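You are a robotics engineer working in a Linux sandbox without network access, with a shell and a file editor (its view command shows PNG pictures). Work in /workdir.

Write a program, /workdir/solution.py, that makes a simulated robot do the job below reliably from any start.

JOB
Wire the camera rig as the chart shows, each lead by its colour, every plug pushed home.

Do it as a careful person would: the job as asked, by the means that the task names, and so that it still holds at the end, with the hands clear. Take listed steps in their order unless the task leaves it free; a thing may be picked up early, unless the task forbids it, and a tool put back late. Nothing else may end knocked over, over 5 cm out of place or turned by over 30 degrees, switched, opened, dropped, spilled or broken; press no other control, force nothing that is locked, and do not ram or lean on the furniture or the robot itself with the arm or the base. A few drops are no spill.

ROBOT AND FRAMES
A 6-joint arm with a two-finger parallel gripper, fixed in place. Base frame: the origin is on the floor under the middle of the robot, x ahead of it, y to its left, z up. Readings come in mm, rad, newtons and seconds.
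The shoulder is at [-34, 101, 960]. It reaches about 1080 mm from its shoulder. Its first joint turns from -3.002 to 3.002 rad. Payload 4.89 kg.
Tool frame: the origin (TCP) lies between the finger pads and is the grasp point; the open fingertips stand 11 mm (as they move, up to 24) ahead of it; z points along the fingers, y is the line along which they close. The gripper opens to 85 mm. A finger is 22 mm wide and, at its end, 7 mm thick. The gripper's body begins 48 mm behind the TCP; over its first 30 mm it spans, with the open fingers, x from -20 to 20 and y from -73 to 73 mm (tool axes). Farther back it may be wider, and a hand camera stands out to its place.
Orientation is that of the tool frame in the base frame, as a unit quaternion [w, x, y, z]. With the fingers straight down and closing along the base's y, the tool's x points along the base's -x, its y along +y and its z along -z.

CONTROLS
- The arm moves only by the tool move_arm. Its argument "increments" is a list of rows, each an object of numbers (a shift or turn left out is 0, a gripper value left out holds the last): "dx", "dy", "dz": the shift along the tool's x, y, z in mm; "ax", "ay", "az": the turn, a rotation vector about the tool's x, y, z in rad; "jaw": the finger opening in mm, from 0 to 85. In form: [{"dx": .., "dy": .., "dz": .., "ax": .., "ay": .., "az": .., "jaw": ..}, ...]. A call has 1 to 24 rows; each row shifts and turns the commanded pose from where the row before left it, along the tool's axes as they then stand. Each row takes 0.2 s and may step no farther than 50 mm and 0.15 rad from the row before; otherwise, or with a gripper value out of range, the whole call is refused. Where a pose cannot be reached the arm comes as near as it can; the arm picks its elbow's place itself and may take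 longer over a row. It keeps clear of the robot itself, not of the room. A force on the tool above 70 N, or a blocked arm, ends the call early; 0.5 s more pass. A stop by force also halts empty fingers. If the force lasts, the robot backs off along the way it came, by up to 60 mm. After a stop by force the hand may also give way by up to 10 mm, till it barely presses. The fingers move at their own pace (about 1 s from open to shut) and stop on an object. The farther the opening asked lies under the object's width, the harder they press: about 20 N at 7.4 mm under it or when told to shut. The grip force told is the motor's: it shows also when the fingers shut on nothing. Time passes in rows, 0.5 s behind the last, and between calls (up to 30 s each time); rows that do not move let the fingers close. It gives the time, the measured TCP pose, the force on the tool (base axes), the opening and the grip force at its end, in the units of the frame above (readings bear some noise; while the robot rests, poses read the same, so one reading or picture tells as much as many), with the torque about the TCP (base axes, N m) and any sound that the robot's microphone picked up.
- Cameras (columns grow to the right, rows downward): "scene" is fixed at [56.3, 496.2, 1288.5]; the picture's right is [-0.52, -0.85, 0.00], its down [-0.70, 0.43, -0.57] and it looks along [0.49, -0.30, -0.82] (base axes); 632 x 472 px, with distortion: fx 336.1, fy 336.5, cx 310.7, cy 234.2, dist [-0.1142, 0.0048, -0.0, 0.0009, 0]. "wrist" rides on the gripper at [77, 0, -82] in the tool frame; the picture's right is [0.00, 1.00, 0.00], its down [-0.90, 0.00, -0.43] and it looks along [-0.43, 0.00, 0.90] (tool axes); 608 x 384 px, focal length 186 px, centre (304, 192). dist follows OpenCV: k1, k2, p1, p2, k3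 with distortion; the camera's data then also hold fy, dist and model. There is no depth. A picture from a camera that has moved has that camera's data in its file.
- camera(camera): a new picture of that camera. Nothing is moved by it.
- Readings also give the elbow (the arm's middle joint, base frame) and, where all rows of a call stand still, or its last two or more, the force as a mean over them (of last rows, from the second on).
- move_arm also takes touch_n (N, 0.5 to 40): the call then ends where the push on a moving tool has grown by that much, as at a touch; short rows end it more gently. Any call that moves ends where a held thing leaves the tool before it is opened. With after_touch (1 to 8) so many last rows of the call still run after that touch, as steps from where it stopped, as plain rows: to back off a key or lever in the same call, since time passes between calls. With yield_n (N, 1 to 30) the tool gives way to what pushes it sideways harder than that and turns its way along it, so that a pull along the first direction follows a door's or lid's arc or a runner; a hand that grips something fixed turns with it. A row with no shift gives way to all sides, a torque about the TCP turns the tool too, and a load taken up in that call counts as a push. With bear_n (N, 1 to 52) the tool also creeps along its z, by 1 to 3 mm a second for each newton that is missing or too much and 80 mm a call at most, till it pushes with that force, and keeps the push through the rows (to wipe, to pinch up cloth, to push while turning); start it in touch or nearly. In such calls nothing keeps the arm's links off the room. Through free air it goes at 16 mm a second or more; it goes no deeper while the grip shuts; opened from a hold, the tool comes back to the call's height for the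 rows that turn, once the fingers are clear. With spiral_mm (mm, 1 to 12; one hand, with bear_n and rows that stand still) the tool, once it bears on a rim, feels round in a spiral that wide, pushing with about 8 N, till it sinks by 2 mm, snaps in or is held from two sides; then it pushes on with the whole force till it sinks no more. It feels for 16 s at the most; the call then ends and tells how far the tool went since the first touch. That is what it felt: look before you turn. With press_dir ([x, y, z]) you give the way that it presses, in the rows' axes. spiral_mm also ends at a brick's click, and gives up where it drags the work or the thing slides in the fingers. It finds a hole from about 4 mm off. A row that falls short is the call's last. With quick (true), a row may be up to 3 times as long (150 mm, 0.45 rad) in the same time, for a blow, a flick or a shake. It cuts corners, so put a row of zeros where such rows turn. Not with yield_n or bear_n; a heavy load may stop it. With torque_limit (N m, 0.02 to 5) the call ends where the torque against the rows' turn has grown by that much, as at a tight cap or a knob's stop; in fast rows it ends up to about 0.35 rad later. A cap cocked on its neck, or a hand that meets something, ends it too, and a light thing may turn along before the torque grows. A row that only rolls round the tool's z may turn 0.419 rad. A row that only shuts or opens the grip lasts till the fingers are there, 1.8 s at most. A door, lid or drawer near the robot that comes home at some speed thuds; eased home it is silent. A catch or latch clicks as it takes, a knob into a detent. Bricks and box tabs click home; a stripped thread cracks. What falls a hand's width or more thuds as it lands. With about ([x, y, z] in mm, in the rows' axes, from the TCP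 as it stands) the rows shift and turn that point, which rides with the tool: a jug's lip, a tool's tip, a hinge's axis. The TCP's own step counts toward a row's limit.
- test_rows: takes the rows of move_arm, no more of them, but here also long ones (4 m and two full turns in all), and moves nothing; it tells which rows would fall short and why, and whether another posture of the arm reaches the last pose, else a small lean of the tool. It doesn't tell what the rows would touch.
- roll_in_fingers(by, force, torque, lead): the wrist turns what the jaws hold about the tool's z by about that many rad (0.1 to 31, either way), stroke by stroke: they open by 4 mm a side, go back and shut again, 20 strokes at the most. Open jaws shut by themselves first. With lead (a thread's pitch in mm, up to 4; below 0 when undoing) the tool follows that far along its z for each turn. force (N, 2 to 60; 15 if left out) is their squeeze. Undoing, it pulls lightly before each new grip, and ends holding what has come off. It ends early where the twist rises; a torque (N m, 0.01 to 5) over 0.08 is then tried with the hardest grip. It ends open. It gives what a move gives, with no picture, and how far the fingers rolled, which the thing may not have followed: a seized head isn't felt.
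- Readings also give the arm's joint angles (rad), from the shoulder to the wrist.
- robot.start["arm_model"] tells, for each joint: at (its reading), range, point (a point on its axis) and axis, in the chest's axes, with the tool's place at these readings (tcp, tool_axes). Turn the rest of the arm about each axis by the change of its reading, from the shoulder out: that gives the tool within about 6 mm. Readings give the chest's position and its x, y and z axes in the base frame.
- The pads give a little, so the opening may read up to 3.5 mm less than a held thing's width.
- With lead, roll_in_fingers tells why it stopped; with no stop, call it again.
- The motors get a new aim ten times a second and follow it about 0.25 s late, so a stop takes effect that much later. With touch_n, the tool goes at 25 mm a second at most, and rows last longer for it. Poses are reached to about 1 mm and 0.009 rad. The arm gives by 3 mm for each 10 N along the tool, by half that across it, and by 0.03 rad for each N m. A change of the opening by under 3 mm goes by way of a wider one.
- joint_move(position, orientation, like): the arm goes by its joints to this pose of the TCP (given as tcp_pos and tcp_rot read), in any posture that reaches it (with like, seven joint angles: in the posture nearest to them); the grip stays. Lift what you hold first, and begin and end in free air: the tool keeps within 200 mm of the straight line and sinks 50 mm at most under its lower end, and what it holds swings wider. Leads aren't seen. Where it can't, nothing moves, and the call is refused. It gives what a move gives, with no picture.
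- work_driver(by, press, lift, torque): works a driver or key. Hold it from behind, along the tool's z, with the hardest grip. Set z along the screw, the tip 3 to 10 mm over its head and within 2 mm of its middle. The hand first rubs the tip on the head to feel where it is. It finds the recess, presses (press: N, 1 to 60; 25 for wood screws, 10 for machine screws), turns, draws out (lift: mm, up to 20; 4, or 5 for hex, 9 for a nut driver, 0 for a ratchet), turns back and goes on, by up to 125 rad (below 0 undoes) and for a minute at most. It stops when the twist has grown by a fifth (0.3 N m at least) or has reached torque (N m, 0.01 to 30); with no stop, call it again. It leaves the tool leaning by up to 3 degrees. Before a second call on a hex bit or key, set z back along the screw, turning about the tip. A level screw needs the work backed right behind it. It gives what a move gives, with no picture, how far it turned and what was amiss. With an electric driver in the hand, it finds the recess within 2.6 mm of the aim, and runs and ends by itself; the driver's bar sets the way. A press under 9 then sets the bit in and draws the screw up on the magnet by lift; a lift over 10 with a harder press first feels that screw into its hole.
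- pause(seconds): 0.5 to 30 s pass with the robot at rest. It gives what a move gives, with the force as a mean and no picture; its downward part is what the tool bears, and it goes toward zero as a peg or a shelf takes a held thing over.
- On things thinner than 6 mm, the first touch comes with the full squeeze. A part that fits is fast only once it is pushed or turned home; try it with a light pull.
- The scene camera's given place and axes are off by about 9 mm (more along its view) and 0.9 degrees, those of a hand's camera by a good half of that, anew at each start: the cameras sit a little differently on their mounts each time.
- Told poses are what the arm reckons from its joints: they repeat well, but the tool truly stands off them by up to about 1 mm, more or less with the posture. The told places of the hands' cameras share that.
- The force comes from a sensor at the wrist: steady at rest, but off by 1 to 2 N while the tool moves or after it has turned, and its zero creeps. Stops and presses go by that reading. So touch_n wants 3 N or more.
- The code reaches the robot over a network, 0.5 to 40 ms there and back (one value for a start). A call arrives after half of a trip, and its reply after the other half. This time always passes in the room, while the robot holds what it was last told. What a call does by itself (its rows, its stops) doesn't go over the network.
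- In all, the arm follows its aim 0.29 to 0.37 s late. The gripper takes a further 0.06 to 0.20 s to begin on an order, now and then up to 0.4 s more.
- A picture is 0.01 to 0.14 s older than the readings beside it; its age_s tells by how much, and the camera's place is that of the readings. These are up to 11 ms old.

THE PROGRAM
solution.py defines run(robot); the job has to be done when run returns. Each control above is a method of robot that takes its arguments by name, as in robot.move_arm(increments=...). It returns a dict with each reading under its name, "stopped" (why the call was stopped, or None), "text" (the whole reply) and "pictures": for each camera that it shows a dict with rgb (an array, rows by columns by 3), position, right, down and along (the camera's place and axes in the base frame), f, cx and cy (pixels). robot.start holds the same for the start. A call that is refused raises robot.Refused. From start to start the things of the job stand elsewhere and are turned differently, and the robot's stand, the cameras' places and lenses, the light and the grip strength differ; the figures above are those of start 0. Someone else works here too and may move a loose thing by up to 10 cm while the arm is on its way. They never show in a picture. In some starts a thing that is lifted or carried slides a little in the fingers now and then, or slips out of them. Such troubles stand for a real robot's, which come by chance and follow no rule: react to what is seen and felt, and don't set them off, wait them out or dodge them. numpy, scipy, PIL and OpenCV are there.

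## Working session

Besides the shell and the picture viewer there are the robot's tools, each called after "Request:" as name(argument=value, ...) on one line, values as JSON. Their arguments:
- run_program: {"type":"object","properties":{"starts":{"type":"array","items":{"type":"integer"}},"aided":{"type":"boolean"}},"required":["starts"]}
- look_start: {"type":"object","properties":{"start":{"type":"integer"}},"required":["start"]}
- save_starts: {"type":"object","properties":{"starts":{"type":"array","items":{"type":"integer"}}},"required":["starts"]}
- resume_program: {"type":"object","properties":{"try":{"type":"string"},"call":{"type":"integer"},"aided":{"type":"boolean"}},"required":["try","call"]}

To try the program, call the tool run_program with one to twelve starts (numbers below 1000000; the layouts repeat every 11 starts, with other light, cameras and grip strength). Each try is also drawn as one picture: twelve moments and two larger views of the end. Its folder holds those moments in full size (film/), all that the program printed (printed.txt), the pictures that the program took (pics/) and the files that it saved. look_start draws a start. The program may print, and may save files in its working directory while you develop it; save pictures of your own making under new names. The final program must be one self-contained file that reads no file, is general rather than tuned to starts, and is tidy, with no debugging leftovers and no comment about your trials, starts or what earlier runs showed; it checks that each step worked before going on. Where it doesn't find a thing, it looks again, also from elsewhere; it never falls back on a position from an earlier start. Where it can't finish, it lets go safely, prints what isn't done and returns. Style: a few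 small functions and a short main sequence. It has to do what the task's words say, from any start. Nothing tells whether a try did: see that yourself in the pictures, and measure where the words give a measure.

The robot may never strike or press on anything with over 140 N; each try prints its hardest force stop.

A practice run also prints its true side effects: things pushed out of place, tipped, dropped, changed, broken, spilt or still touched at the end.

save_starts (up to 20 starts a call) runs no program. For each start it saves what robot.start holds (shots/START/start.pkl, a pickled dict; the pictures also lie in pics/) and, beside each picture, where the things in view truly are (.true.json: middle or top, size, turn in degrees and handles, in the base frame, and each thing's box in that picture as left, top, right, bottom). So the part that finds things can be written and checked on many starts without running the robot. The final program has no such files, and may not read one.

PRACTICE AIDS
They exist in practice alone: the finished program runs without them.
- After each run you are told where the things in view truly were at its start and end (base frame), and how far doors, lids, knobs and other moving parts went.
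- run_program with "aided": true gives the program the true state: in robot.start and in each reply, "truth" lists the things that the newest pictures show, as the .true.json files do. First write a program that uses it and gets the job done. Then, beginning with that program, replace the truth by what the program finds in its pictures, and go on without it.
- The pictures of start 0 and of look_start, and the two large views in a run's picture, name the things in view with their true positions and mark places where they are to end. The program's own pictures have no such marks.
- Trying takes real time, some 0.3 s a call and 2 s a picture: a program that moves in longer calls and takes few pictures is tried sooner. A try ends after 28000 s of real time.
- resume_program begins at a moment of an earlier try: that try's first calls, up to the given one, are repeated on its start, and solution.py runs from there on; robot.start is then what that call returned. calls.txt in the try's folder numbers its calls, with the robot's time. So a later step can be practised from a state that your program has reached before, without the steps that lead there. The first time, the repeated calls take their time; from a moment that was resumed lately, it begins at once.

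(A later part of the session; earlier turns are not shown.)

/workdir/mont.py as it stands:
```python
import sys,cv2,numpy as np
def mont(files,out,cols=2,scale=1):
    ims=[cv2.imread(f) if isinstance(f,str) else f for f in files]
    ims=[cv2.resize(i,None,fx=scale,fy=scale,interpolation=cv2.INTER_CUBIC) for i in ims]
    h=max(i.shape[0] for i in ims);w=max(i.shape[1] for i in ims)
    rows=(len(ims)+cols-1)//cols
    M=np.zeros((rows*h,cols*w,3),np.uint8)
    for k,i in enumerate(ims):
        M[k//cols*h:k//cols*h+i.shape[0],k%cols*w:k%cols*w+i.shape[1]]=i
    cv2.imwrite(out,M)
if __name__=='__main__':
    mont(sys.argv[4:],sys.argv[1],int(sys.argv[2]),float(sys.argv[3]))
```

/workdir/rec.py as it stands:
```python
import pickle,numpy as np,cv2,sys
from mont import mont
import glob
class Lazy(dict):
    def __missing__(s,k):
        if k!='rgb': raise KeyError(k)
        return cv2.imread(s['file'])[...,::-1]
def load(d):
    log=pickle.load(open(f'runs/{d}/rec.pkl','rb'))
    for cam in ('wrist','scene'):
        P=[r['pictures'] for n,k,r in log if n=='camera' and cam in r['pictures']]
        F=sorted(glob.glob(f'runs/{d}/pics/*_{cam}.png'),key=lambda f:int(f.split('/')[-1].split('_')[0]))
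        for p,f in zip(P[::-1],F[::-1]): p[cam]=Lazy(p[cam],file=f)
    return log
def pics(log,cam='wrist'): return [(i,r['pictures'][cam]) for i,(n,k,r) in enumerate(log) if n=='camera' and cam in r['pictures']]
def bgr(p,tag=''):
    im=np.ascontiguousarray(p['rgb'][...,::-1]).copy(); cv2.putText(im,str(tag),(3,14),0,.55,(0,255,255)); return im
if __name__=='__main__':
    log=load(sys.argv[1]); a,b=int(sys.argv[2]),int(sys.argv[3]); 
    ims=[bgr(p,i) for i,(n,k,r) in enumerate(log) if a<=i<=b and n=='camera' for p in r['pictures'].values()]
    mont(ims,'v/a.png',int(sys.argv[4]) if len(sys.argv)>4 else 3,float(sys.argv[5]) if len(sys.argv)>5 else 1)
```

Request:
run_program(starts=[201,202,203,204,205,206,207,208,209,210,211,212])

```text
start 201: the program ran to its end; ended at 1619 s after 788 calls; force stops 0; side effects: none; picture: runs/035_start201/film.png
truly, at the start (base frame, mm): blue lead middle [737.0, -197.0, 743.0]; blue plug middle [631.0, -257.0, 747.0], turned 70.0 degrees; blue plug middle [618.0, -220.0, 747.0], turned -71.0 degrees; green lead middle [700.0, 292.0, 743.0]; green plug middle [605.0, 217.0, 747.0], turned -93.0 degrees; green plug middle [602.0, 257.0, 747.0], turned -154.0 degrees; yellow lead middle [764.0, -341.0, 743.0]; yellow plug middle [644.0, -374.0, 747.0], turned -14.0 degrees; yellow plug middle [640.0, -334.0, 747.0], turned -25.0 degrees; purple lead middle [875.0, 438.0, 743.0]; purple plug middle [762.0, 488.0, 747.0], turned -53.0 degrees; purple plug middle [784.0, 522.0, 747.0], turned -64.0 degrees; orange lead middle [795.0, 311.0, 743.0]; orange plug middle [675.0, 339.0, 747.0], turned -22.0 degrees; orange plug middle [691.0, 376.0, 747.0], turned -19.0 degrees; red lead middle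 [730.0, -128.0, 743.0]
truly, at the end (base frame, mm): blue lead middle [790.0, 232.0, 820.0]; blue plug middle [699.0, 202.0, 798.0], turned 91.0 degrees; blue plug middle [828.0, 218.0, 818.0], turned -89.0 degrees; green lead middle [727.0, 29.0, 832.0]; green plug middle [828.0, -17.0, 820.0], turned 89.0 degrees; green plug middle [698.0, 152.0, 800.0], turned 90.0 degrees; yellow lead middle [774.0, 182.0, 825.0]; yellow plug middle [698.0, 102.0, 796.0], turned -178.0 degrees; yellow plug middle [829.0, 171.0, 816.0], turned -22.0 degrees; purple lead middle [754.0, 29.0, 814.0]; purple plug middle [829.0, 101.0, 816.0], turned -31.0 degrees; purple plug middle [699.0, 52.0, 796.0], turned 179.0 degrees; orange lead middle [807.0, 13.0, 857.0]; orange plug middle [699.0, 2.0, 796.0], turned 89.0 degrees; orange plug middle [829.0, -65.0, 816.0], turned 25.0 degrees; red lead middle [729.0, 30.0, 822.0]
All six leads are connected.

start 202: the program ran to its end; ended at 2062 s after 963 calls; force stops 0; side effects: none; picture: runs/035_start202/film.png
truly, at the start (base frame, mm): blue lead middle [744.0, -147.0, 743.0]; blue plug middle [624.0, -134.0, 747.0], turned 167.0 degrees; blue plug middle [635.0, -95.0, 747.0], turned 119.0 degrees; green lead middle [862.0, 459.0, 743.0]; green plug middle [742.0, 423.0, 747.0], turned 175.0 degrees; green plug middle [750.0, 442.0, 747.0], turned -6.0 degrees; yellow lead middle [693.0, -163.0, 746.0]; yellow plug middle [590.0, -227.0, 747.0], turned 28.0 degrees; yellow plug middle [571.0, -192.0, 747.0], turned -6.0 degrees; purple lead middle [695.0, 589.0, 743.0]; purple plug middle [571.0, 566.0, 747.0], turned -111.0 degrees; purple plug middle [575.0, 606.0, 747.0], turned -99.0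 degrees; orange lead middle [763.0, 520.0, 743.0]; orange plug middle [638.0, 517.0, 747.0], turned -96.0 degrees; orange plug middle [645.0, 556.0, 747.0], turned 21.0 degrees; red lead middle [842.0, -89.0, 743.0]
truly, at the end (base frame, mm): blue lead middle [706.0, 360.0, 812.0]; blue plug middle [740.0, 335.0, 819.0], turned -93.0 degrees; blue plug middle [609.0, 328.0, 798.0], turned -93.0 degrees; green lead middle [707.0, 222.0, 827.0]; green plug middle [606.0, 278.0, 798.0], turned 84.0 degrees; green plug middle [724.0, 101.0, 818.0], turned 88.0 degrees; yellow lead middle [676.0, 309.0, 825.0]; yellow plug middle [602.0, 228.0, 796.0], turned -165.0 degrees; yellow plug middle [737.0, 289.0, 816.0], turned -36.0 degrees; purple lead middle [639.0, 249.0, 835.0]; purple plug middle [732.0, 219.0, 816.0], turned -99.0 degrees; purple plug middle [599.0, 178.0, 796.0], turned 86.0 degrees; orange lead middle [707.0, 134.0, 850.0]; orange plug middle [721.0, 53.0, 816.0], turned 25.0 degrees; orange plug middle [596.0, 129.0, 796.0], turned -100.0 degrees; red lead middle [656.0, 166.0, 811.0]
All six leads are connected.

start 203: the program ran to its end; ended at 1154 s after 580 calls; force stops 0; side effects: none; picture: runs/035_start203/film.png
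truly, at the start (base frame, mm): blue lead middle [809.0, -195.0, 743.0]; blue plug middle [688.0, -185.0, 747.0], turned -30.0 degrees; blue plug middle [698.0, -146.0, 747.0], turned -67.0 degrees; green lead middle [821.0, 408.0, 743.0]; green plug middle [699.0, 388.0, 747.0], turned 172.0 degrees; green plug middle [703.0, 429.0, 747.0], turned 3.0 degrees; yellow lead middle [669.0, -239.0, 743.0]; yellow plug middle [562.0, -294.0, 747.0], turned -5.0 degrees; yellow plug middle [545.0, -258.0, 747.0], turned -140.0 degrees; purple lead middle [633.0, 403.0, 743.0]; purple plug middle [508.0, 414.0, 747.0], turned 174.0 degrees; purple plug middle [519.0, 453.0, 747.0], turned -26.0 degrees; orange lead middle [705.0, 558.0, 743.0]; orange plug middle [611.0, 477.0, 747.0], turned 11.0 degrees; orange plug middle [590.0, 511.0, 747.0], turned 0.0 degrees; red lead middle [695.0, -57.0, 743.0]
truly, at the end (base frame, mm): blue lead middle [657.0, 305.0, 818.0]; blue plug middle [676.0, 303.0, 818.0], turned -85.0 degrees; blue plug middle [547.0, 276.0, 798.0], turned -85.0 degrees; green lead middle [642.0, 165.0, 834.0]; green plug middle [551.0, 226.0, 798.0], turned -84.0 degrees; green plug middle [694.0, 68.0, 818.0], turned 96.0 degrees; yellow lead middle [626.0, 260.0, 828.0]; yellow plug middle [555.0, 176.0, 796.0], turned -175.0 degrees; yellow plug middle [679.0, 255.0, 816.0], turned -18.0 degrees; purple lead middle [639.0, 201.0, 830.0]; purple plug middle [559.0, 127.0, 796.0], turned -173.0 degrees; purple plug middle [685.0, 185.0, 816.0], turned -40.0 degrees; orange lead middle [660.0, 103.0, 857.0]; orange plug middle [563.0, 77.0, 796.0], turned 94.0 degrees; orange plug middle [697.0, 20.0, 816.0], turned 29.0 degrees; red lead middle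 [627.0, 56.0, 822.0]
All six leads are connected.

start 204: the program ran to its end; ended at 1096 s after 565 calls; force stops 0; side effects: none; picture: runs/035_start204/film.png
truly, at the start (base frame, mm): blue lead middle [727.0, -155.0, 743.0]; blue plug middle [626.0, -222.0, 747.0], turned 43.0 degrees; blue plug middle [609.0, -186.0, 747.0], turned -154.0 degrees; green lead middle [593.0, 409.0, 743.0]; green plug middle [485.0, 353.0, 747.0], turned 120.0 degrees; green plug middle [473.0, 391.0, 747.0], turned -180.0 degrees; yellow lead middle [689.0, -281.0, 743.0]; yellow plug middle [585.0, -349.0, 747.0], turned 4.0 degrees; yellow plug middle [569.0, -313.0, 747.0], turned -7.0 degrees; purple lead middle [734.0, 501.0, 743.0]; purple plug middle [613.0, 473.0, 747.0], turned -45.0 degrees; purple plug middle [611.0, 514.0, 747.0], turned 4.0 degrees; orange lead middle [586.0, 502.0, 743.0]; orange plug middle [480.0, 438.0, 747.0], turned -161.0 degrees; orange plug middle [465.0, 475.0, 747.0], turned -60.0 degrees; red lead middle [589.0, -162.0, 744.0]
truly, at the end (base frame, mm): blue lead middle [608.0, 280.0, 818.0]; blue plug middle [518.0, 243.0, 798.0], turned 94.0 degrees; blue plug middle [646.0, 268.0, 818.0], turned -86.0 degrees; green lead middle [584.0, 86.0, 807.0]; green plug middle [521.0, 193.0, 798.0], turned 92.0 degrees; green plug middle [662.0, 33.0, 818.0], turned -88.0 degrees; yellow lead middle [593.0, 226.0, 821.0]; yellow plug middle [524.0, 144.0, 796.0], turned 164.0 degrees; yellow plug middle [649.0, 221.0, 816.0], turned -18.0 degrees; purple lead middle [604.0, 152.0, 811.0]; purple plug middle [527.0, 94.0, 796.0], turned 164.0 degrees; purple plug middle [654.0, 151.0, 816.0], turned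 -39.0 degrees; orange lead middle [618.0, -9.0, 823.0]; orange plug middle [665.0, -15.0, 816.0], turned 26.0 degrees; orange plug middle [530.0, 44.0, 796.0], turned -89.0 degrees; red lead middle [645.0, -9.0, 825.0]
All six leads are connected.

start 205: the program ran to its end; ended at 1387 s after 713 calls; force stops 0; side effects: none; picture: runs/035_start205/film.png
truly, at the start (base frame, mm): blue lead middle [742.0, -61.0, 744.0]; blue plug middle [643.0, -131.0, 747.0], turned 41.0 degrees; blue plug middle [625.0, -94.0, 747.0], turned -85.0 degrees; green lead middle [833.0, 499.0, 744.0]; green plug middle [712.0, 489.0, 747.0], turned -9.0 degrees; green plug middle [715.0, 528.0, 747.0], turned -93.0 degrees; yellow lead middle [756.0, -211.0, 743.0]; yellow plug middle [633.0, -223.0, 747.0], turned -24.0 degrees; yellow plug middle [635.0, -183.0, 747.0], turned -35.0 degrees; purple lead middle [677.0, 684.0, 743.0]; purple plug middle [570.0, 622.0, 747.0], turned 1.0 degrees; purple plug middle [556.0, 659.0, 747.0], turned -10.0 degrees; orange lead middle [734.0, 486.0, 743.0]; orange plug middle [611.0, 468.0, 747.0], turned -175.0 degrees; orange plug middle [612.0, 508.0, 747.0], turned -98.0 degrees; red lead middle [783.0, -35.0, 745.0]
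truly, at the end (base frame, mm): blue lead middle [702.0, 268.0, 840.0]; blue plug middle [619.0, 322.0, 798.0], turned -90.0 degrees; blue plug middle [749.0, 335.0, 818.0], turned -92.0 degrees; green lead middle [683.0, 148.0, 833.0]; green plug middle [745.0, 100.0, 819.0], turned 87.0 degrees; green plug middle [618.0, 270.0, 798.0], turned 90.0 degrees; yellow lead middle [661.0, 293.0, 812.0]; yellow plug middle [749.0, 287.0, 816.0], turned 111.0 degrees; yellow plug middle [617.0, 221.0, 796.0], turned -95.0 degrees; purple lead middle [716.0, 245.0, 835.0]; purple plug middle [747.0, 217.0, 816.0], turned -66.0 degrees; purple plug middle [616.0, 171.0, 797.0], turned 0.0 degrees; orange lead middle [715.0, 51.0, 808.0]; orange plug middle [615.0, 121.0, 796.0], turned 82.0 degrees; orange plug middle [744.0, 51.0, 816.0], turned 19.0 degrees; red lead middle [648.0, 151.0, 821.0]
All six leads are connected.

start 206: the program ran to its end; ended at 1222 s after 601 calls; force stops 0; side effects: none; picture: runs/035_start206/film.png
truly, at the start (base frame, mm): blue lead middle [834.0, -294.0, 744.0]; blue plug middle [712.0, -288.0, 747.0], turned -11.0 degrees; blue plug middle [722.0, -251.0, 747.0], turned -87.0 degrees; green lead middle [863.0, 371.0, 744.0]; green plug middle [776.0, 284.0, 747.0], turned 153.0 degrees; green plug middle [755.0, 319.0, 747.0], turned 140.0 degrees; yellow lead middle [751.0, -338.0, 743.0]; yellow plug middle [644.0, -397.0, 747.0], turned 40.0 degrees; yellow plug middle [628.0, -360.0, 747.0], turned -147.0 degrees; purple lead middle [838.0, 429.0, 743.0]; purple plug middle [722.0, 469.0, 747.0], turned -82.0 degrees; purple plug middle [739.0, 505.0, 747.0], turned -135.0 degrees; orange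 lead middle [739.0, 341.0, 744.0]; orange plug middle [618.0, 328.0, 747.0], turned 27.0 degrees; orange plug middle [620.0, 368.0, 747.0], turned 58.0 degrees; red lead middle [786.0, -170.0, 743.0]
truly, at the end (base frame, mm): blue lead middle [745.0, 123.0, 819.0]; blue plug middle [809.0, 185.0, 818.0], turned -93.0 degrees; blue plug middle [680.0, 174.0, 798.0], turned -90.0 degrees; green lead middle [727.0, 3.0, 808.0]; green plug middle [677.0, 124.0, 798.0], turned 85.0 degrees; green plug middle [799.0, -51.0, 818.0], turned -94.0 degrees; yellow lead middle [747.0, 75.0, 815.0]; yellow plug middle [808.0, 137.0, 816.0], turned 110.0 degrees; yellow plug middle [675.0, 74.0, 795.0], turned -92.0 degrees; purple lead middle [763.0, -14.0, 846.0]; purple plug middle [805.0, 67.0, 816.0], turned -50.0 degrees; purple plug middle [673.0, 24.0, 796.0], turned -2.0 degrees; orange lead middle [726.0, -110.0, 804.0]; orange plug middle [670.0, -26.0, 796.0], turned 84.0 degrees; orange plug middle [797.0, -98.0, 815.0], turned -112.0 degrees; red lead middle [695.0, 18.0, 818.0]
All six leads are connected.

start 207: the program ran to its end; ended at 1610 s after 782 calls; force stops 0; side effects: none; picture: runs/035_start207/film.png
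truly, at the start (base frame, mm): blue lead middle [673.0, -245.0, 743.0]; blue plug middle [559.0, -267.0, 747.0], turned -82.0 degrees; blue plug middle [550.0, -228.0, 747.0], turned 177.0 degrees; green lead middle [768.0, 303.0, 743.0]; green plug middle [649.0, 277.0, 747.0], turned 72.0 degrees; green plug middle [647.0, 317.0, 747.0], turned 14.0 degrees; yellow lead middle [869.0, -331.0, 743.0]; yellow plug middle [755.0, -379.0, 747.0], turned -7.0 degrees; yellow plug middle [745.0, -340.0, 747.0], turned -18.0 degrees; purple lead middle [752.0, 578.0, 743.0]; purple plug middle [659.0, 496.0, 747.0], turned -12.0 degrees; purple plug middle [637.0, 530.0, 747.0], turned -28.0 degrees; orange lead middle [673.0, 358.0, 743.0]; orange plug middle [550.0, 343.0, 747.0], turned -22.0 degrees; orange plug middle [551.0, 383.0, 747.0], turned -33.0 degrees; red lead middle [852.0, -203.0, 743.0]
truly, at the end (base frame, mm): blue lead middle [714.0, 227.0, 810.0]; blue plug middle [618.0, 197.0, 798.0], turned 89.0 degrees; blue plug middle [748.0, 206.0, 820.0], turned -92.0 degrees; green lead middle [723.0, 88.0, 868.0]; green plug middle [615.0, 147.0, 798.0], turned -94.0 degrees; green plug middle [736.0, -26.0, 820.0], turned 88.0 degrees; yellow lead middle [729.0, 92.0, 838.0]; yellow plug middle [613.0, 97.0, 796.0], turned 90.0 degrees; yellow plug middle [746.0, 160.0, 816.0], turned -9.0 degrees; purple lead middle [668.0, 60.0, 819.0]; purple plug middle [610.0, 47.0, 796.0], turned 28.0 degrees; purple plug middle [742.0, 90.0, 816.0], turned 121.0 degrees; orange lead middle [682.0, -81.0, 828.0]; orange plug middle [734.0, -76.0, 816.0], turned 109.0 degrees; orange plug middle [607.0, -3.0, 796.0], turned 177.0 degrees; red lead middle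 [731.0, -30.0, 832.0]
All six leads are connected.

start 208: the program ran to its end; ended at 1298 s after 668 calls; force stops 0; side effects: none; picture: runs/035_start208/film.png
truly, at the start (base frame, mm): blue lead middle [878.0, -330.0, 743.0]; blue plug middle [768.0, -280.0, 747.0], turned -26.0 degrees; blue plug middle [790.0, -247.0, 747.0], turned -87.0 degrees; green lead middle [907.0, 294.0, 743.0]; green plug middle [784.0, 282.0, 747.0], turned 163.0 degrees; green plug middle [792.0, 321.0, 747.0], turned 108.0 degrees; yellow lead middle [826.0, -443.0, 743.0]; yellow plug middle [707.0, -406.0, 747.0], turned -47.0 degrees; yellow plug middle [725.0, -371.0, 747.0], turned -57.0 degrees; purple lead middle [830.0, 442.0, 743.0]; purple plug middle [706.0, 445.0, 747.0], turned -30.0 degrees; purple plug middle [713.0, 484.0, 747.0], turned -41.0 degrees; orange lead middle [805.0, 343.0, 743.0]; orange plug middle [680.0, 331.0, 747.0], turned -132.0 degrees; orange plug middle [697.0, 367.0, 747.0], turned 1.0 degrees; red lead middle [769.0, -190.0, 743.0]
truly, at the end (base frame, mm): blue lead middle [838.0, 188.0, 831.0]; blue plug middle [854.0, 201.0, 818.0], turned -93.0 degrees; blue plug middle [724.0, 193.0, 799.0], turned -92.0 degrees; green lead middle [791.0, 25.0, 827.0]; green plug middle [721.0, 141.0, 798.0], turned 87.0 degrees; green plug middle [840.0, -35.0, 818.0], turned 86.0 degrees; yellow lead middle [808.0, 173.0, 822.0]; yellow plug middle [718.0, 92.0, 796.0], turned 180.0 degrees; yellow plug middle [852.0, 153.0, 816.0], turned -3.0 degrees; purple lead middle [785.0, 14.0, 836.0]; purple plug middle [715.0, 42.0, 796.0], turned -160.0 degrees; purple plug middle [847.0, 83.0, 816.0], turned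 110.0 degrees; orange lead middle [776.0, -97.0, 817.0]; orange plug middle [712.0, -8.0, 796.0], turned -5.0 degrees; orange plug middle [838.0, -83.0, 816.0], turned -117.0 degrees; red lead middle [831.0, -47.0, 828.0]
All six leads are connected.

start 209: the program ran to its end; ended at 1152 s after 581 calls; force stops 0; side effects: none; picture: runs/035_start209/film.png
truly, at the start (base frame, mm): blue lead middle [677.0, -17.0, 743.0]; blue plug middle [573.0, -80.0, 747.0], turned 41.0 degrees; blue plug middle [558.0, -43.0, 747.0], turned -49.0 degrees; green lead middle [797.0, 540.0, 744.0]; green plug middle [682.0, 499.0, 747.0], turned 114.0 degrees; green plug middle [676.0, 547.0, 747.0], turned 8.0 degrees; yellow lead middle [730.0, -174.0, 743.0]; yellow plug middle [606.0, -173.0, 747.0], turned -30.0 degrees; yellow plug middle [613.0, -134.0, 747.0], turned -41.0 degrees; purple lead middle [627.0, 603.0, 743.0]; purple plug middle [507.0, 572.0, 747.0], turned 26.0 degrees; purple plug middle [504.0, 612.0, 747.0], turned -20.0 degrees; orange lead middle [681.0, 545.0, 743.0]; orange plug middle [578.0, 482.0, 747.0], turned 15.0 degrees; orange plug middle [558.0, 518.0, 747.0], turned -124.0 degrees; red lead middle [755.0, 33.0, 767.0]
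truly, at the end (base frame, mm): blue lead middle [643.0, 411.0, 814.0]; blue plug middle [550.0, 386.0, 798.0], turned 86.0 degrees; blue plug middle [681.0, 390.0, 818.0], turned -95.0 degrees; green lead middle [643.0, 275.0, 857.0]; green plug middle [545.0, 336.0, 798.0], turned 83.0 degrees; green plug middle [658.0, 155.0, 818.0], turned 85.0 degrees; yellow lead middle [619.0, 363.0, 821.0]; yellow plug middle [540.0, 287.0, 796.0], turned -180.0 degrees; yellow plug middle [676.0, 342.0, 816.0], turned -5.0 degrees; purple lead middle [595.0, 324.0, 824.0]; purple plug middle [669.0, 273.0, 815.0], turned 105.0 degrees; purple plug middle [535.0, 237.0, 796.0], turned 21.0 degrees; orange lead middle [617.0, 114.0, 820.0]; orange plug middle [653.0, 107.0, 816.0], turned 17.0 degrees; orange plug middle [530.0, 187.0, 796.0], turned -96.0 degrees; red lead middle [651.0, 169.0, 829.0]
All six leads are connected.

start 210: the program ran to its end; ended at 1134 s after 564 calls; force stops 0; side effects: none; picture: runs/035_start210/film.png
truly, at the start (base frame, mm): blue lead middle [631.0, -186.0, 743.0]; blue plug middle [519.0, -215.0, 747.0], turned -133.0 degrees; blue plug middle [507.0, -177.0, 747.0], turned 126.0 degrees; green lead middle [798.0, 385.0, 743.0]; green plug middle [683.0, 345.0, 747.0], turned 80.0 degrees; green plug middle [676.0, 384.0, 747.0], turned 21.0 degrees; yellow lead middle [735.0, -357.0, 743.0]; yellow plug middle [618.0, -314.0, 747.0], turned -49.0 degrees; yellow plug middle [638.0, -279.0, 747.0], turned -60.0 degrees; purple lead middle [628.0, 579.0, 743.0]; purple plug middle [527.0, 506.0, 747.0], turned 6.0 degrees; purple plug middle [509.0, 542.0, 747.0], turned -4.0 degrees; orange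 lead middle [706.0, 424.0, 743.0]; orange plug middle [580.0, 411.0, 747.0], turned -156.0 degrees; orange plug middle [592.0, 450.0, 747.0], turned -15.0 degrees; red lead middle [687.0, -105.0, 743.0]
truly, at the end (base frame, mm): blue lead middle [604.0, 197.0, 828.0]; blue plug middle [680.0, 253.0, 818.0], turned -81.0 degrees; blue plug middle [553.0, 218.0, 798.0], turned 99.0 degrees; green lead middle [640.0, 54.0, 836.0]; green plug middle [713.0, 20.0, 818.0], turned 96.0 degrees; green plug middle [560.0, 168.0, 798.0], turned 99.0 degrees; yellow lead middle [668.0, 118.0, 852.0]; yellow plug middle [686.0, 206.0, 816.0], turned -16.0 degrees; yellow plug middle [568.0, 119.0, 796.0], turned 8.0 degrees; purple lead middle [673.0, 50.0, 845.0]; purple plug middle [696.0, 137.0, 816.0], turned -39.0 degrees; purple plug middle [575.0, 70.0, 796.0], turned -82.0 degrees; orange lead middle [666.0, -45.0, 819.0]; orange plug middle [720.0, -28.0, 816.0], turned 30.0 degrees; orange plug middle [582.0, 20.0, 796.0], turned 165.0 degrees; red lead middle [652.0, 7.0, 811.0]
All six leads are connected.

start 211: the program ran to its end; ended at 1162 s after 564 calls; force stops 0; side effects: none; picture: runs/035_start211/film.png
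truly, at the start (base frame, mm): blue lead middle [834.0, -260.0, 743.0]; blue plug middle [715.0, -285.0, 747.0], turned 10.0 degrees; blue plug middle [713.0, -245.0, 747.0], turned -50.0 degrees; green lead middle [742.0, 309.0, 743.0]; green plug middle [623.0, 286.0, 747.0], turned 101.0 degrees; green plug middle [622.0, 326.0, 747.0], turned 174.0 degrees; yellow lead middle [695.0, -427.0, 743.0]; yellow plug middle [575.0, -395.0, 747.0], turned -44.0 degrees; yellow plug middle [592.0, -359.0, 747.0], turned -55.0 degrees; purple lead middle [698.0, 427.0, 743.0]; purple plug middle [580.0, 466.0, 747.0], turned -46.0 degrees; purple plug middle [599.0, 501.0, 747.0], turned 170.0 degrees; orange lead middle [777.0, 452.0, 745.0]; orange plug middle [692.0, 362.0, 747.0], turned 34.0 degrees; orange plug middle [667.0, 395.0, 747.0], turned 38.0 degrees; red lead middle [851.0, -183.0, 743.0]
truly, at the end (base frame, mm): blue lead middle [720.0, 221.0, 818.0]; blue plug middle [625.0, 196.0, 798.0], turned 85.0 degrees; blue plug middle [756.0, 202.0, 818.0], turned -95.0 degrees; green lead middle [686.0, 22.0, 845.0]; green plug middle [737.0, -33.0, 818.0], turned 84.0 degrees; green plug middle [621.0, 145.0, 798.0], turned 87.0 degrees; yellow lead middle [701.0, 170.0, 826.0]; yellow plug middle [617.0, 96.0, 795.0], turned 178.0 degrees; yellow plug middle [752.0, 155.0, 816.0], turned -26.0 degrees; purple lead middle [700.0, 112.0, 828.0]; purple plug middle [613.0, 46.0, 796.0], turned 179.0 degrees; purple plug middle [747.0, 85.0, 816.0], turned -49.0 degrees; orange lead middle [699.0, 7.0, 839.0]; orange plug middle [734.0, -81.0, 816.0], turned 24.0 degrees; orange plug middle [610.0, -4.0, 796.0], turned 176.0 degrees; red lead middle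 [683.0, -42.0, 816.0]
All six leads are connected.

start 212: the program ran to its end; ended at 1259 s after 606 calls; force stops 0; side effects: none; picture: runs/035_start212/film.png
truly, at the start (base frame, mm): blue lead middle [737.0, -197.0, 743.0]; blue plug middle [631.0, -257.0, 747.0], turned 70.0 degrees; blue plug middle [618.0, -220.0, 747.0], turned -71.0 degrees; green lead middle [700.0, 292.0, 743.0]; green plug middle [605.0, 217.0, 747.0], turned -93.0 degrees; green plug middle [602.0, 257.0, 747.0], turned -154.0 degrees; yellow lead middle [764.0, -341.0, 743.0]; yellow plug middle [644.0, -374.0, 747.0], turned -14.0 degrees; yellow plug middle [640.0, -334.0, 747.0], turned -25.0 degrees; purple lead middle [875.0, 438.0, 743.0]; purple plug middle [762.0, 488.0, 747.0], turned -53.0 degrees; purple plug middle [784.0, 522.0, 747.0], turned -64.0 degrees; orange lead middle [795.0, 311.0, 743.0]; orange plug middle [675.0, 339.0, 747.0], turned -22.0 degrees; orange plug middle [691.0, 376.0, 747.0], turned -19.0 degrees; red lead middle [730.0, -128.0, 743.0]
truly, at the end (base frame, mm): blue lead middle [795.0, 236.0, 802.0]; blue plug middle [828.0, 219.0, 818.0], turned -88.0 degrees; blue plug middle [699.0, 202.0, 798.0], turned -88.0 degrees; green lead middle [716.0, 36.0, 821.0]; green plug middle [828.0, -17.0, 818.0], turned 88.0 degrees; green plug middle [698.0, 151.0, 800.0], turned 89.0 degrees; yellow lead middle [748.0, 161.0, 822.0]; yellow plug middle [829.0, 171.0, 816.0], turned 113.0 degrees; yellow plug middle [698.0, 102.0, 796.0], turned -90.0 degrees; purple lead middle [792.0, 21.0, 829.0]; purple plug middle [829.0, 101.0, 816.0], turned -28.0 degrees; purple plug middle [699.0, 52.0, 796.0], turned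 -89.0 degrees; orange lead middle [797.0, 16.0, 859.0]; orange plug middle [699.0, 2.0, 796.0], turned 90.0 degrees; orange plug middle [829.0, -65.0, 816.0], turned 25.0 degrees; red lead middle [746.0, 37.0, 811.0]
All six leads are connected.
```

```bash
cd /workdir; ls runs | tail -12; cat fin.py | head -30
```

```text
035_start201
035_start202
035_start203
035_start204
035_start205
035_start206
035_start207
035_start208
035_start209
035_start210
035_start211
035_start212
from rec import *
ims=[]
for d in sys.argv[1:]:
    try: log=load(d)
    except Exception: continue
    T={}
    for i,(n,k,r) in enumerate(log[-11:]):
        for x in r.get('truth') or []:
            if 'plug' in x['name']: T[(x['name'][:2],x['centre'][2]>808)]=(x.get('tilt'),x['foot_top_z'][0])
    print(d,len(T),' '.join('%s%s:%s/%d'%(k[0],'D' if k[1] else 'H',*v) for k,v in sorted(T.items())))
    p=pics(log)[-3][1]; im=(255*(p['rgb'][30:260,140:470,::-1]/255.)**.8).astype(np.uint8); im=cv2.resize(im,None,fx=1.5,fy=1.5,interpolation=cv2.INTER_CUBIC); cv2.putText(im,d,(3,14),0,.55,(0,255,255)); ims.append(im)
mont(ims,'v/a.png',4,1)
```

```bash
cd /workdir; python3 fin.py $(ls runs | grep ^035) ; python3 lg.py 035_start201 035_start202 035_start207 035_start205 035_start212| cut -c1-420
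```

```text
035_start201 0 
035_start202 0 
035_start203 0 
035_start204 0 
035_start205 0 
035_start206 0 
035_start207 0 
035_start208 0 
035_start209 0 
035_start210 0 
035_start211 0 
035_start212 0 
== 035_start201
36 n0 re(605,-128,747,-154,1,8) >714,-262,-154,L0.8 a(3,0) t3.7/3.5 in9y-2.0OK9.3
83 n1 re(776,-235,747,-98,1,6) c0.02/0.04 L0.8 t1.5/1.6 in5y0.0OK9.4
121 n2 pu(763,487,746,147,2,-4) >750,470,129,L0.92 a(6,1) t1.0/1.1 in8y-0.4OK13.8
171 n3 pu(821,358,748,113,5,-4) c0.00/0.04 >798,398,113,L0.92 T sq? t1.6/1.6 in3y0.0OK11.5 |[205] HEARD pop sq? t-0.5/-0.5 in3y0.0OK11.5 |[222] HEARD pop sq? t-1.1/-1.1 in3y0.0FAIL d10.6 s0.12 sq? t-0.2/-0.0 in3y0.0FAIL d11.6 s0.06 sq? t-0.4/-0.5 in3y0.0FAIL d11.9 s0.12 sq? t-0.4/-0.4 in3y0.0FAIL d11.4 s0.15 T
303 n3 pu(810,-147,748,-28,-0,3) c0.01/0.11 >R702,-154,-165,L0.8 T
332 n3 pu(725,-142,747,-127,2,10) >606,-70,-92,L0.8 a(4,-1) sq? t1.3/1.4 in3y0.0FAIL d12.0 s0.06 sq? t-1.2/-1.3 in3y0.0OK13.9
396 n4 gr(604,217,747,-176,1,-6) >642,434,167,L0.8 a(3,0) t0.7/0.7 in10y1.6OK9.5
446 n5 gr(772,-227,748,-93,11,8) c0.02/0.04 >738,-274,-93,L0.8 |slide 8 T a(-24,7)f0.00 |no grip [-0.1 0.1 -0.4 0. -0. ] 0.0
477 n5 gr(746,-233,746,-110,2,8) c0.01/0.04 L0.8 t1.0/1.0 in1y-1.6OK9.0
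516 n6 |pair 1.30 -> 0.31 or(689,385,748,-139,-1,-0) c0.33/0.27 >642,386,-122,L0.8 |slide -40 a(5,-0) a(7,-1) t0.9/1.0 in11y0.4OK14.0
566 n7 or(737,-263,747,-131,2,7) L0.8 t1.3/1.1 in4y0.0FAIL d11.9 s0.03 t-1.0/-1.1 T |sweep stopped in4y0.0OK14.1
620 n8 ye(641,-334,747,-173,1,6) L1.05 t1.0/1.0 in7y-0.4OK13.7
662 n9 ye(792,402,747,107,1,-6) L0.8 a(-0,2) t1.6/2.0 in2y0.0OK13.5
700 n10 bl(618,-220,746,-159,1,7) L0.92 t0.4/0.4 in6y-1.6OK8.8
743 n11 bl(776,406,747,114,1,-2) >774,410,114,L0.8 T a(2,1) t1.3/1.5 in0y-1.6OK9.1
789 n12 |All six leads are connected.
== 035_start202
36 n0 re(722,-67,746,179,1,-1) >725,-46,162,L0.8 T a(2,-0) t0.8/0.9 in9y2.0OK9.4
84 n1 re(691,475,746,87,1,-7) >641,458,104,L0.8 T a(3,1) t0.4/0.5 in5y0.4OK8.7
129 n2 |pair 1.18 -> 0.29 gr(748,442,747,-157,2,5) c0.23/0.24 >689,470,152,L0.8 |slide -32 a(9,-0) T a(4,0) t0.7/0.7 in10y1.6OK9.2
184 n3 gr(658,-162,748,-123,9,6) c0.08/0.03 >773,-82,-106,L0.8 |slide 16 a(-2,-2) T a(2,-2) t1.9/1.7 in1y0.0OK8.8
230 n4 or(640,517,746,176,1,0) >641,494,159,L0.8 T a(3,-0) t-0.1/0.0 in11y0.4OK13.8
279 n5 or(688,-226,747,-104,1,4) L0.92 t1.8/1.6 in4y0.0OK14.0
317 n6 pu(576,607,747,175,1,-1) >593,626,141,L1.05 sq? t-0.3/-0.3 in8y-0.8FAIL d8.9 s0.03 sq? t-1.8/-1.7 in8y-0.8FAIL d9.9 s0.06 sq? t0.7/0.6 in8y-0.8FAIL d10.7 s0.04 sq? t-0.7/-0.5 T |sweep stopped in8y-0.8FAIL d8.8 s0.04 sq? t0.4/0.4 in8y-0.8FAIL d9.2 s0.05 sq? t-0.2/-0.2 in8y-0.8FAIL d7.5 s0.07 T
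451 n6 |pair 1.09 -> 0.20 pu(663,478,748,142,-0,-6) L0.92 sq? t0.3/0.1 in8y-0.8FAIL d11.6 s0.06 sq? t0.3/-0.0 in8y-0.8OK12.4 |[498] HEARD pop sq? t1.5/1.5 in8y-0.8OK13.7
524 n7 |start over purple |[527] HEARD pop sq? t-0.1/-0.1 in8y-0.8OK13.5
558 n7 ye(585,-180,747,-150,1,0) L1.05 t0.8/1.1 in7y-0.4OK14.0
600 n8 ye(708,507,747,101,1,-5) >689,506,101,L0.8 T a(2,1) sq? t-0.2/-0.2 in2y0.4FAIL d11.4 s0.07 sq? t-0.5/-0.2 in2y0.4OK13.7
662 n9 |start over purple |[665] HEARD pop sq? t-0.4/-0.2 in8y-1.6FAIL d11.4 s0.04 sq? t-0.2/-0.4 in8y-1.6OK13.5
711 n9 pu(774,-45,736,-160,-22,1) >665,-46,-177,L0.8 a(-16,-12)
728 n9 pu(777,-31,743,-168,-18,1) >689,-46,-30,L0.92 a(-4,-4) a(4,0) |no grip [ 0.3 -0.7 0.4 -0. 0. ] 14.0
751 n9 pu(902,-76,685,-169,-68,30)f0.00
766 n9 pu(782,-23,742,-165,-17,4) >737,-82,-113,L0.8 a(-14,0)f0.00
783 n9 pu(799,19,748,-155,6,-4) >689,-34,171,L0.8 a(-1,-2) T t-0.0/-0.2 in3y0.0FAIL d0.3 s0.02 t-0.4/-0.1 in3y0.0OK13.1 |[832] HEARD pop t0.7/0.5 in3y0.0OK13.9
858 n10 |pair 1.61 -> 0.31 bl(630,-120,747,161,1,-0) c0.07/0.06 >629,-154,161,L1.05 |slide -24 a(4,-0) T a(3,-0) t0.9/1.4 in6y-1.6FAIL d8.2 s0.05 t-0.1/0.1 T |sweep stopped in6y-1.6OK9.1
925 n11 bl(720,495,747,122,1,-2) L0.8 t0.2/0.3 in0y-1.6OK9.0
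964 n12 |All six leads are connected.
== 035_start207
36 n0 pu(638,532,747,-148,0,-0) >593,543,161,L0.92 a(-9,-0) t-0.4/-0.5 in8y2.0OK13.8
87 n1 pu(810,377,747,64,1,-3) L0.92 sq? t1.5/1.6 in3y0.4OK14.0
126 n2 ye(747,-339,747,-166,-0,1) >713,-321,-166,L0.8 T a(2,-1) t0.5/0.4 in7y0.0OK13.7
175 n3 ye(693,444,747,107,1,-4) L0.92 t0.9/0.9 in2y0.0OK13.8
213 n4 bl(550,-227,748,-167,1,0) L1.05 t1.5/1.4 in6y-1.6OK8.7
256 n5 bl(770,360,749,98,16,-9) c0.00/0.04 >809,387,98,L0.8 a(5,2) t0.7/0.5 in0y0.0OK8.8
301 n6 re(731,-219,747,179,0,0) >701,-237,179,L0.8 a(3,-0) t0.7/0.9 in9y0.4OK9.4
349 n7 re(733,-173,747,-113,8,7) >761,-213,-113,L0.8 t2.0/2.1 in5y0.0OK8.8
396 n8 gr(646,318,748,-177,1,6) c0.00/0.16 L0.92 t1.4/1.3 in10y1.6OK9.6
439 n9 gr(653,-229,747,-110,3,8) L0.8 t1.7/1.6 in1y0.0OK9.2
477 n10 or(557,383,747,-178,0,-2) L1.05 sq? t0.6/0.7 in11y0.4FAIL d11.0 s0.09 sq? t-0.0/-0.0 in11y0.4FAIL d12.1 s0.08 sq? t-1.2/-0.9 in11y0.4FAIL d12.0 s0.06 sq? t-0.2/-0.1 in11y0.4FAIL d11.4 s0.03 sq? t-0.7/-0.6 T |sweep stopped in11y0.4FAIL d11.6 s0.02 sq? t-0.3/-0.4 in11y0.4FAIL d11.4 s0.13 T
605 n10 |pair 1.87 -> 0.41 or(676,-247,752,-107,23,2) c0.02/0.03 >641,-237,-107,L0.8 |slide -8 T sq? t-1.2/-1.4 in11y0.4FAIL d4.9 s0.08 sq? t-2.1/-1.8 in11y0.4FAIL d8.4 s0.05 sq? t-0.1/-0.1 in11y0.8FAIL d12.2 s0.09 sq? t-1.3/-1.1 in11y0.8FAIL d11.0 s0.15 |mishap the plug isn't in the fingers
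705 n10 or(745,-305,747,-103,1,3) L0.8 sq? t1.3/1.5 in11y0.4OK14.1
745 n11 or(631,-298,749,-160,-8,5) L1.05 t0.6/0.6 in4y0.0OK14.0
783 n12 |All six leads are connected.
== 035_start205
36 n0 re(660,-52,748,-179,1,-0) c0.02/0.05 >581,-35,-179,L1.05 |slide 8 T a(-5,-0) t0.8/1.0 in9y-2.0OK9.4
88 n1 re(785,-121,747,-65,1,2) L0.92 sq? t5.8/2.4 in5y0.0OK9.3
126 n2 gr(710,490,747,175,1,-0) c0.00/0.06 >653,589,141,L0.92 t0.0/-0.1 in10y1.6OK8.9
176 n3 gr(835,-79,747,-63,1,-3) >797,-107,-97,L0.8 a(1,-1)f0.73 |no grip [-0.3 -0.5 -0.2 0. 0. ] 14.1
200 n3 |start over green |[203] HEARD pop t0.0/0.0 in10y1.6OK8.6
236 n3 gr(740,-103,747,-105,1,3) >737,-119,-105,L0.8 t1.8/1.9 in1y-1.6OK8.7
282 n4 or(613,509,747,179,1,-2) >617,529,162,L0.8 a(3,-0) t-0.6/-0.7 in11y0.4OK14.0
331 n5 or(695,-236,751,-121,18,2) c0.00/0.07 >701,-143,-121,L0.92 T a(5,-2) sq? t1.0/1.0 in4y0.0OK14.3
376 n6 ye(634,-222,747,177,1,-1) L1.05 t0.2/0.2 in7y2.0OK14.1
417 n7 ye(675,526,747,115,1,-3) L0.8 t-0.4/-0.1 in2y0.0OK13.9
455 n8 pu(570,624,747,-159,1,-0) >593,601,149,L1.05 T a(14,3) a(5,0) t-0.5/-0.5 in8y-1.2OK13.8
508 n9 pu(686,457,752,126,24,-2) >641,481,126,L0.8 T a(-13,1) T a(-4,0) sq? t-0.4/-0.5 in3y0.0FAIL d9.9 s0.08 t-0.7/-0.9 in3y0.0FAIL d10.4 s0.08 t-0.0/-0.1 in3y0.0FAIL d12.6 s0.06 t-0.7/-0.4 T |sweep stopped in3y0.0OK12.9
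606 n10 |pair 1.34 -> 0.26 bl(613,-86,747,-113,2,7) c0.37/0.30 >665,-155,-113,L0.8 |slide 40 a(-10,-0) a(-9,-0) T a(4,-1) sq? t1.6/1.6 in6y0.0OK8.9
664 n11 bl(737,585,750,129,2,-10) >725,565,129,L0.8 T a(8,1) sq? t0.2/4.1 in0y-1.6OK8.7
714 n12 |All six leads are connected.
== 035_start212
36 n0 re(608,-127,746,-154,1,6) >706,-274,-154,L0.92 a(4,1) t3.1/3.1 in9y-2.0OK9.6
83 n1 re(776,-221,746,-94,3,5) c0.05/0.07 >862,-238,-77,L0.8 |slide 8 t2.0/2.1 in5y0.0OK9.6
129 n2 pu(765,487,746,146,2,-6) >754,470,130,L0.92 T a(4,-1) SHORT SHORT t1.8/1.8 in8y-0.4OK13.9
181 n3 pu(824,358,749,114,1,-8) c0.05/0.06 >802,398,114,L0.92 |slide 8 T sq? t1.6/1.6 in3y0.0FAIL d11.1 s0.06 sq? t-1.0/-1.0 in3y0.0OK14.1
244 n4 gr(606,217,747,-176,1,-8) >646,434,167,L0.8 a(3,-1) sq? t5.1/1.7 in10y1.6OK8.8
294 n5 gr(794,-250,750,-98,10,6) c0.00/0.04 >874,-286,-98,L0.8 T a(-6,1) a(-4,1) t1.8/1.8 in1y-1.6OK8.9
344 n6 bl(621,-259,746,-179,1,1) L1.05 t2.7/2.7 in6y-1.6OK9.0
387 n7 bl(745,454,749,126,14,-5) c0.02/0.05 >718,494,126,L1.05 a(-10,-2) t2.3/2.3 in0y0.0OK9.0
436 n8 |pair 1.12 -> 0.25 or(695,388,746,-141,3,1) c0.31/0.30 >658,398,-106,L0.8 |slide -40 a(7,1) a(12,-0) t1.2/1.3 in11y0.4OK14.0
490 n9 or(700,-228,746,-145,1,7) L0.8 t2.5/2.3 in4y0.0OK14.2
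528 n10 ye(648,-373,746,-173,1,2) L0.92 t2.6/2.4 in7y2.0OK13.8
569 n11 ye(758,456,746,108,1,-4) L0.8 t1.6/1.7 in2y0.0OK14.0
607 n12 |All six leads are connected.
```

View /workdir/v/a.png

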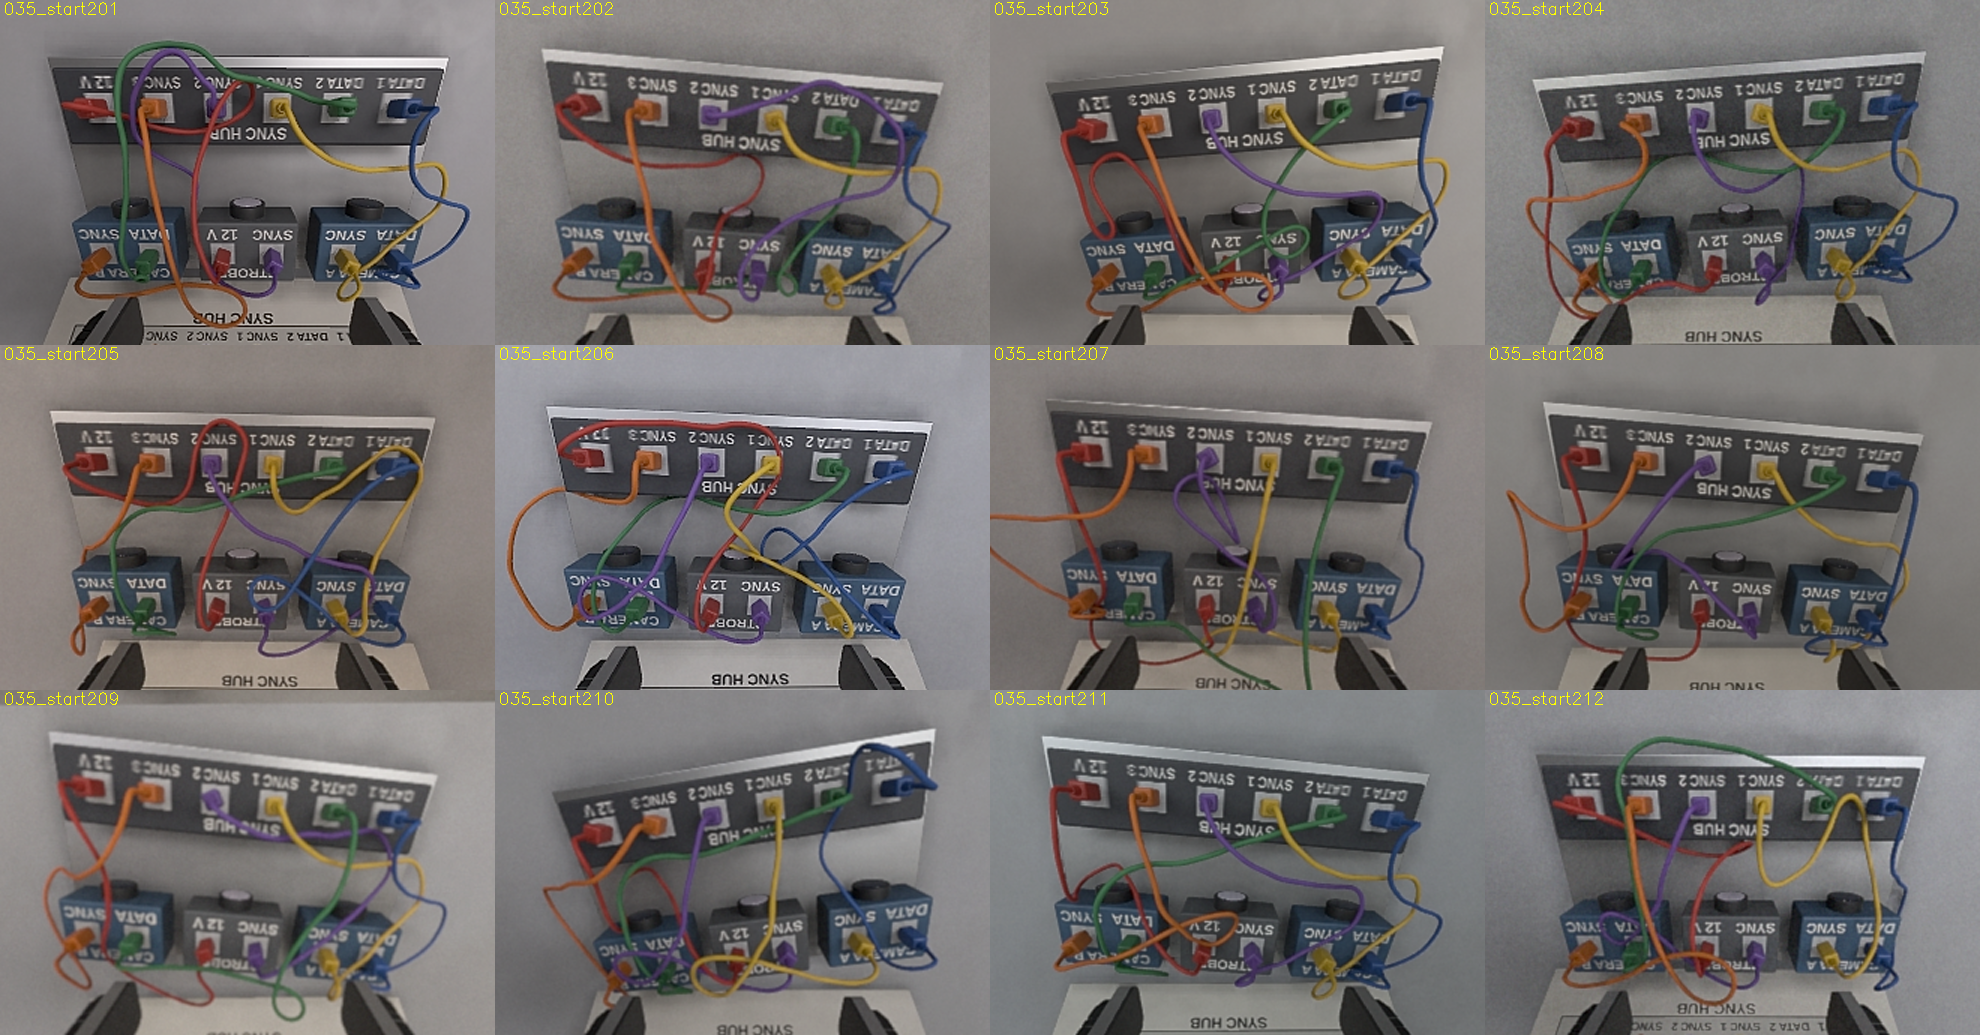

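```bash
cd /workdir; python3 - <<'E'
from rec import load
import collections,os,numpy as np
C=collections.Counter(); ex={}
for d in sorted(os.listdir('runs')):
    if d[:3] not in ('024','025','028','030'): continue
    try: log=load(d)
    except Exception: continue
    for n,k,r in log[-8:]:
        for x in r.get('truth') or []:
            if 'plug' in x['name'] and x['centre'][2]>790:
                kind='sync' if x['name'][:2] in('ye','pu','or') else 'red' if x['name'][:2]=='re' else 'data'
                o=20 if x['centre'][2]>808 else 0
                key=(kind,round(x['centre'][2])-o,round(x['foot_top_z'][0])-o,round(x['foot_top_z'][1])-o); C[key]+=1; ex[key]=x
for k in sorted(C): print(k,C[k],ex[k].get('tilt'),ex[k].get('size'))
E
python3 lg.py 035_start203 035_start204 035_start206 035_start208 035_start209 035_start210 035_start211 | grep -E "==|FAIL|pop|mishap|no grip|start over|SHORT|STOP|sweep" | cut -c1-330; grep -c "left the tool" runs/035*/log.txt
```

```text
('data', 798, 775, 821) 858 1 [14.0, 14.0, 46.0]
('data', 798, 775, 822) 232 2 [14.0, 14.0, 46.0]
('data', 799, 775, 822) 120 6 [14.0, 14.0, 46.0]
('data', 799, 775, 823) 48 6 [14.0, 14.0, 46.0]
('data', 799, 775, 824) 16 11 [14.0, 14.0, 46.0]
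('data', 799, 776, 822) 16 2 [14.0, 14.0, 46.0]
('data', 799, 776, 823) 56 10 [14.0, 14.0, 46.0]
('data', 800, 775, 824) 16 12 [14.0, 14.0, 46.0]
('data', 800, 776, 823) 8 8 [14.0, 14.0, 46.0]
('data', 800, 776, 824) 48 7 [14.0, 14.0, 46.0]
('data', 800, 777, 824) 16 4 [14.0, 14.0, 46.0]
('data', 801, 777, 825) 8 5 [14.0, 14.0, 46.0]
('red', 798, 774, 821) 6 1 [14.0, 14.0, 46.0]
('red', 798, 775, 821) 9 1 [14.0, 14.0, 46.0]
('red', 798, 775, 822) 2 2 [14.0, 14.0, 46.0]
('sync', 795, 770, 821) 16 0 [14.0, 14.0, 51.0]
('sync', 796, 770, 821) 1914 0 [14.0, 14.0, 51.0]
('sync', 796, 770, 822) 64 2 [14.0, 14.0, 51.0]
('sync', 796, 771, 822) 112 0 [14.0, 14.0, 51.0]
('sync', 797, 771, 822) 24 0 [14.0, 14.0, 51.0]
('sync', 797, 771, 823) 8 1 [14.0, 14.0, 51.0]
('sync', 797, 772, 823) 8 0 [14.0, 14.0, 51.0]
('sync', 798, 772, 823) 8 2 [14.0, 14.0, 51.0]
('sync', 798, 772, 824) 8 2 [14.0, 14.0, 51.0]
('sync', 799, 773, 824) 8 1 [14.0, 14.0, 51.0]
('sync', 799, 774, 825) 16 0 [14.0, 14.0, 51.0]
== 035_start203
== 035_start204
380 n8 ye(570,-314,747,-156,1,0) L1.05 t1.3/1.2 in7y-0.4OK12.9 |[411] HEARD pop t1.4/1.2 in7y-0.4OK13.6
== 035_start206
78 n1 re(685,-240,747,-139,1,0) c0.01/0.01 L0.92 T T |no grip [-0.1 0.6 5. -0. 0. ] 18.8 >646,-229,-139,L0.92 T T a(2,0) t0.4/0.3 in5y0.0OK9.8
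506 n10 ye(645,-397,747,-161,1,1) L1.05 t1.2/0.9 in7y2.0OK13.0 |[536] HEARD pop t0.3/0.3 in7y2.0OK14.2
== 035_start208
36 n0 pu(716,483,747,170,1,1) >730,506,135,L0.8 T SHORT SHORT SHORT SHORT SHORT SHORT SHORT SHORT SHORT SHORT SHORT SHORT SHORT SHORT SHORT SHORT t-0.1/-0.0 in8y2.0OK14.0
97 n1 pu(745,352,752,124,18,18) c0.00/0.04 >742,362,124,L0.92 T a(7,0) t-1.0/-1.1 in3y0.4FAIL d10.1 s0.05 t-0.7/-0.6 in3y0.4OK14.1
256 n4 bl(767,-280,747,146,1,1) >718,-250,129,L0.8 T a(2,0) sq? t4.0/4.2 in6y-1.6OK12.7 SHORT
307 n5 bl(816,374,747,116,3,-0) c0.05/0.04 >814,410,116,L0.8 |slide 8 a(-29,0)f0.00 |no grip [ 0.1 0.3 -0.1 0. 0. ] 0.0
338 n5 bl(828,376,748,111,4,-9) c0.01/0.06 >862,410,111,L0.92 T a(-18,-1) a(-6,-0) a(-2,0) SHORT SHORT SHORT SHORT SHORT SHORT SHORT SHORT t0.4/0.4 in0y0.0OK8.9
== 035_start209
397 n8 gr(674,547,746,-173,1,-7) c0.00/0.02 >604,591,153,L0.92 T a(-9,1) SHORT SHORT SHORT SHORT SHORT SHORT sq? t1.5/1.5 in10y1.6OK9.4
== 035_start210
== 035_start211
runs/035_start201/log.txt:0
runs/035_start202/log.txt:0
runs/035_start203/log.txt:0
runs/035_start204/log.txt:0
runs/035_start205/log.txt:0
runs/035_start206/log.txt:0
runs/035_start207/log.txt:0
runs/035_start208/log.txt:0
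runs/035_start209/log.txt:0
runs/035_start210/log.txt:0
runs/035_start211/log.txt:0
runs/035_start212/log.txt:0
```

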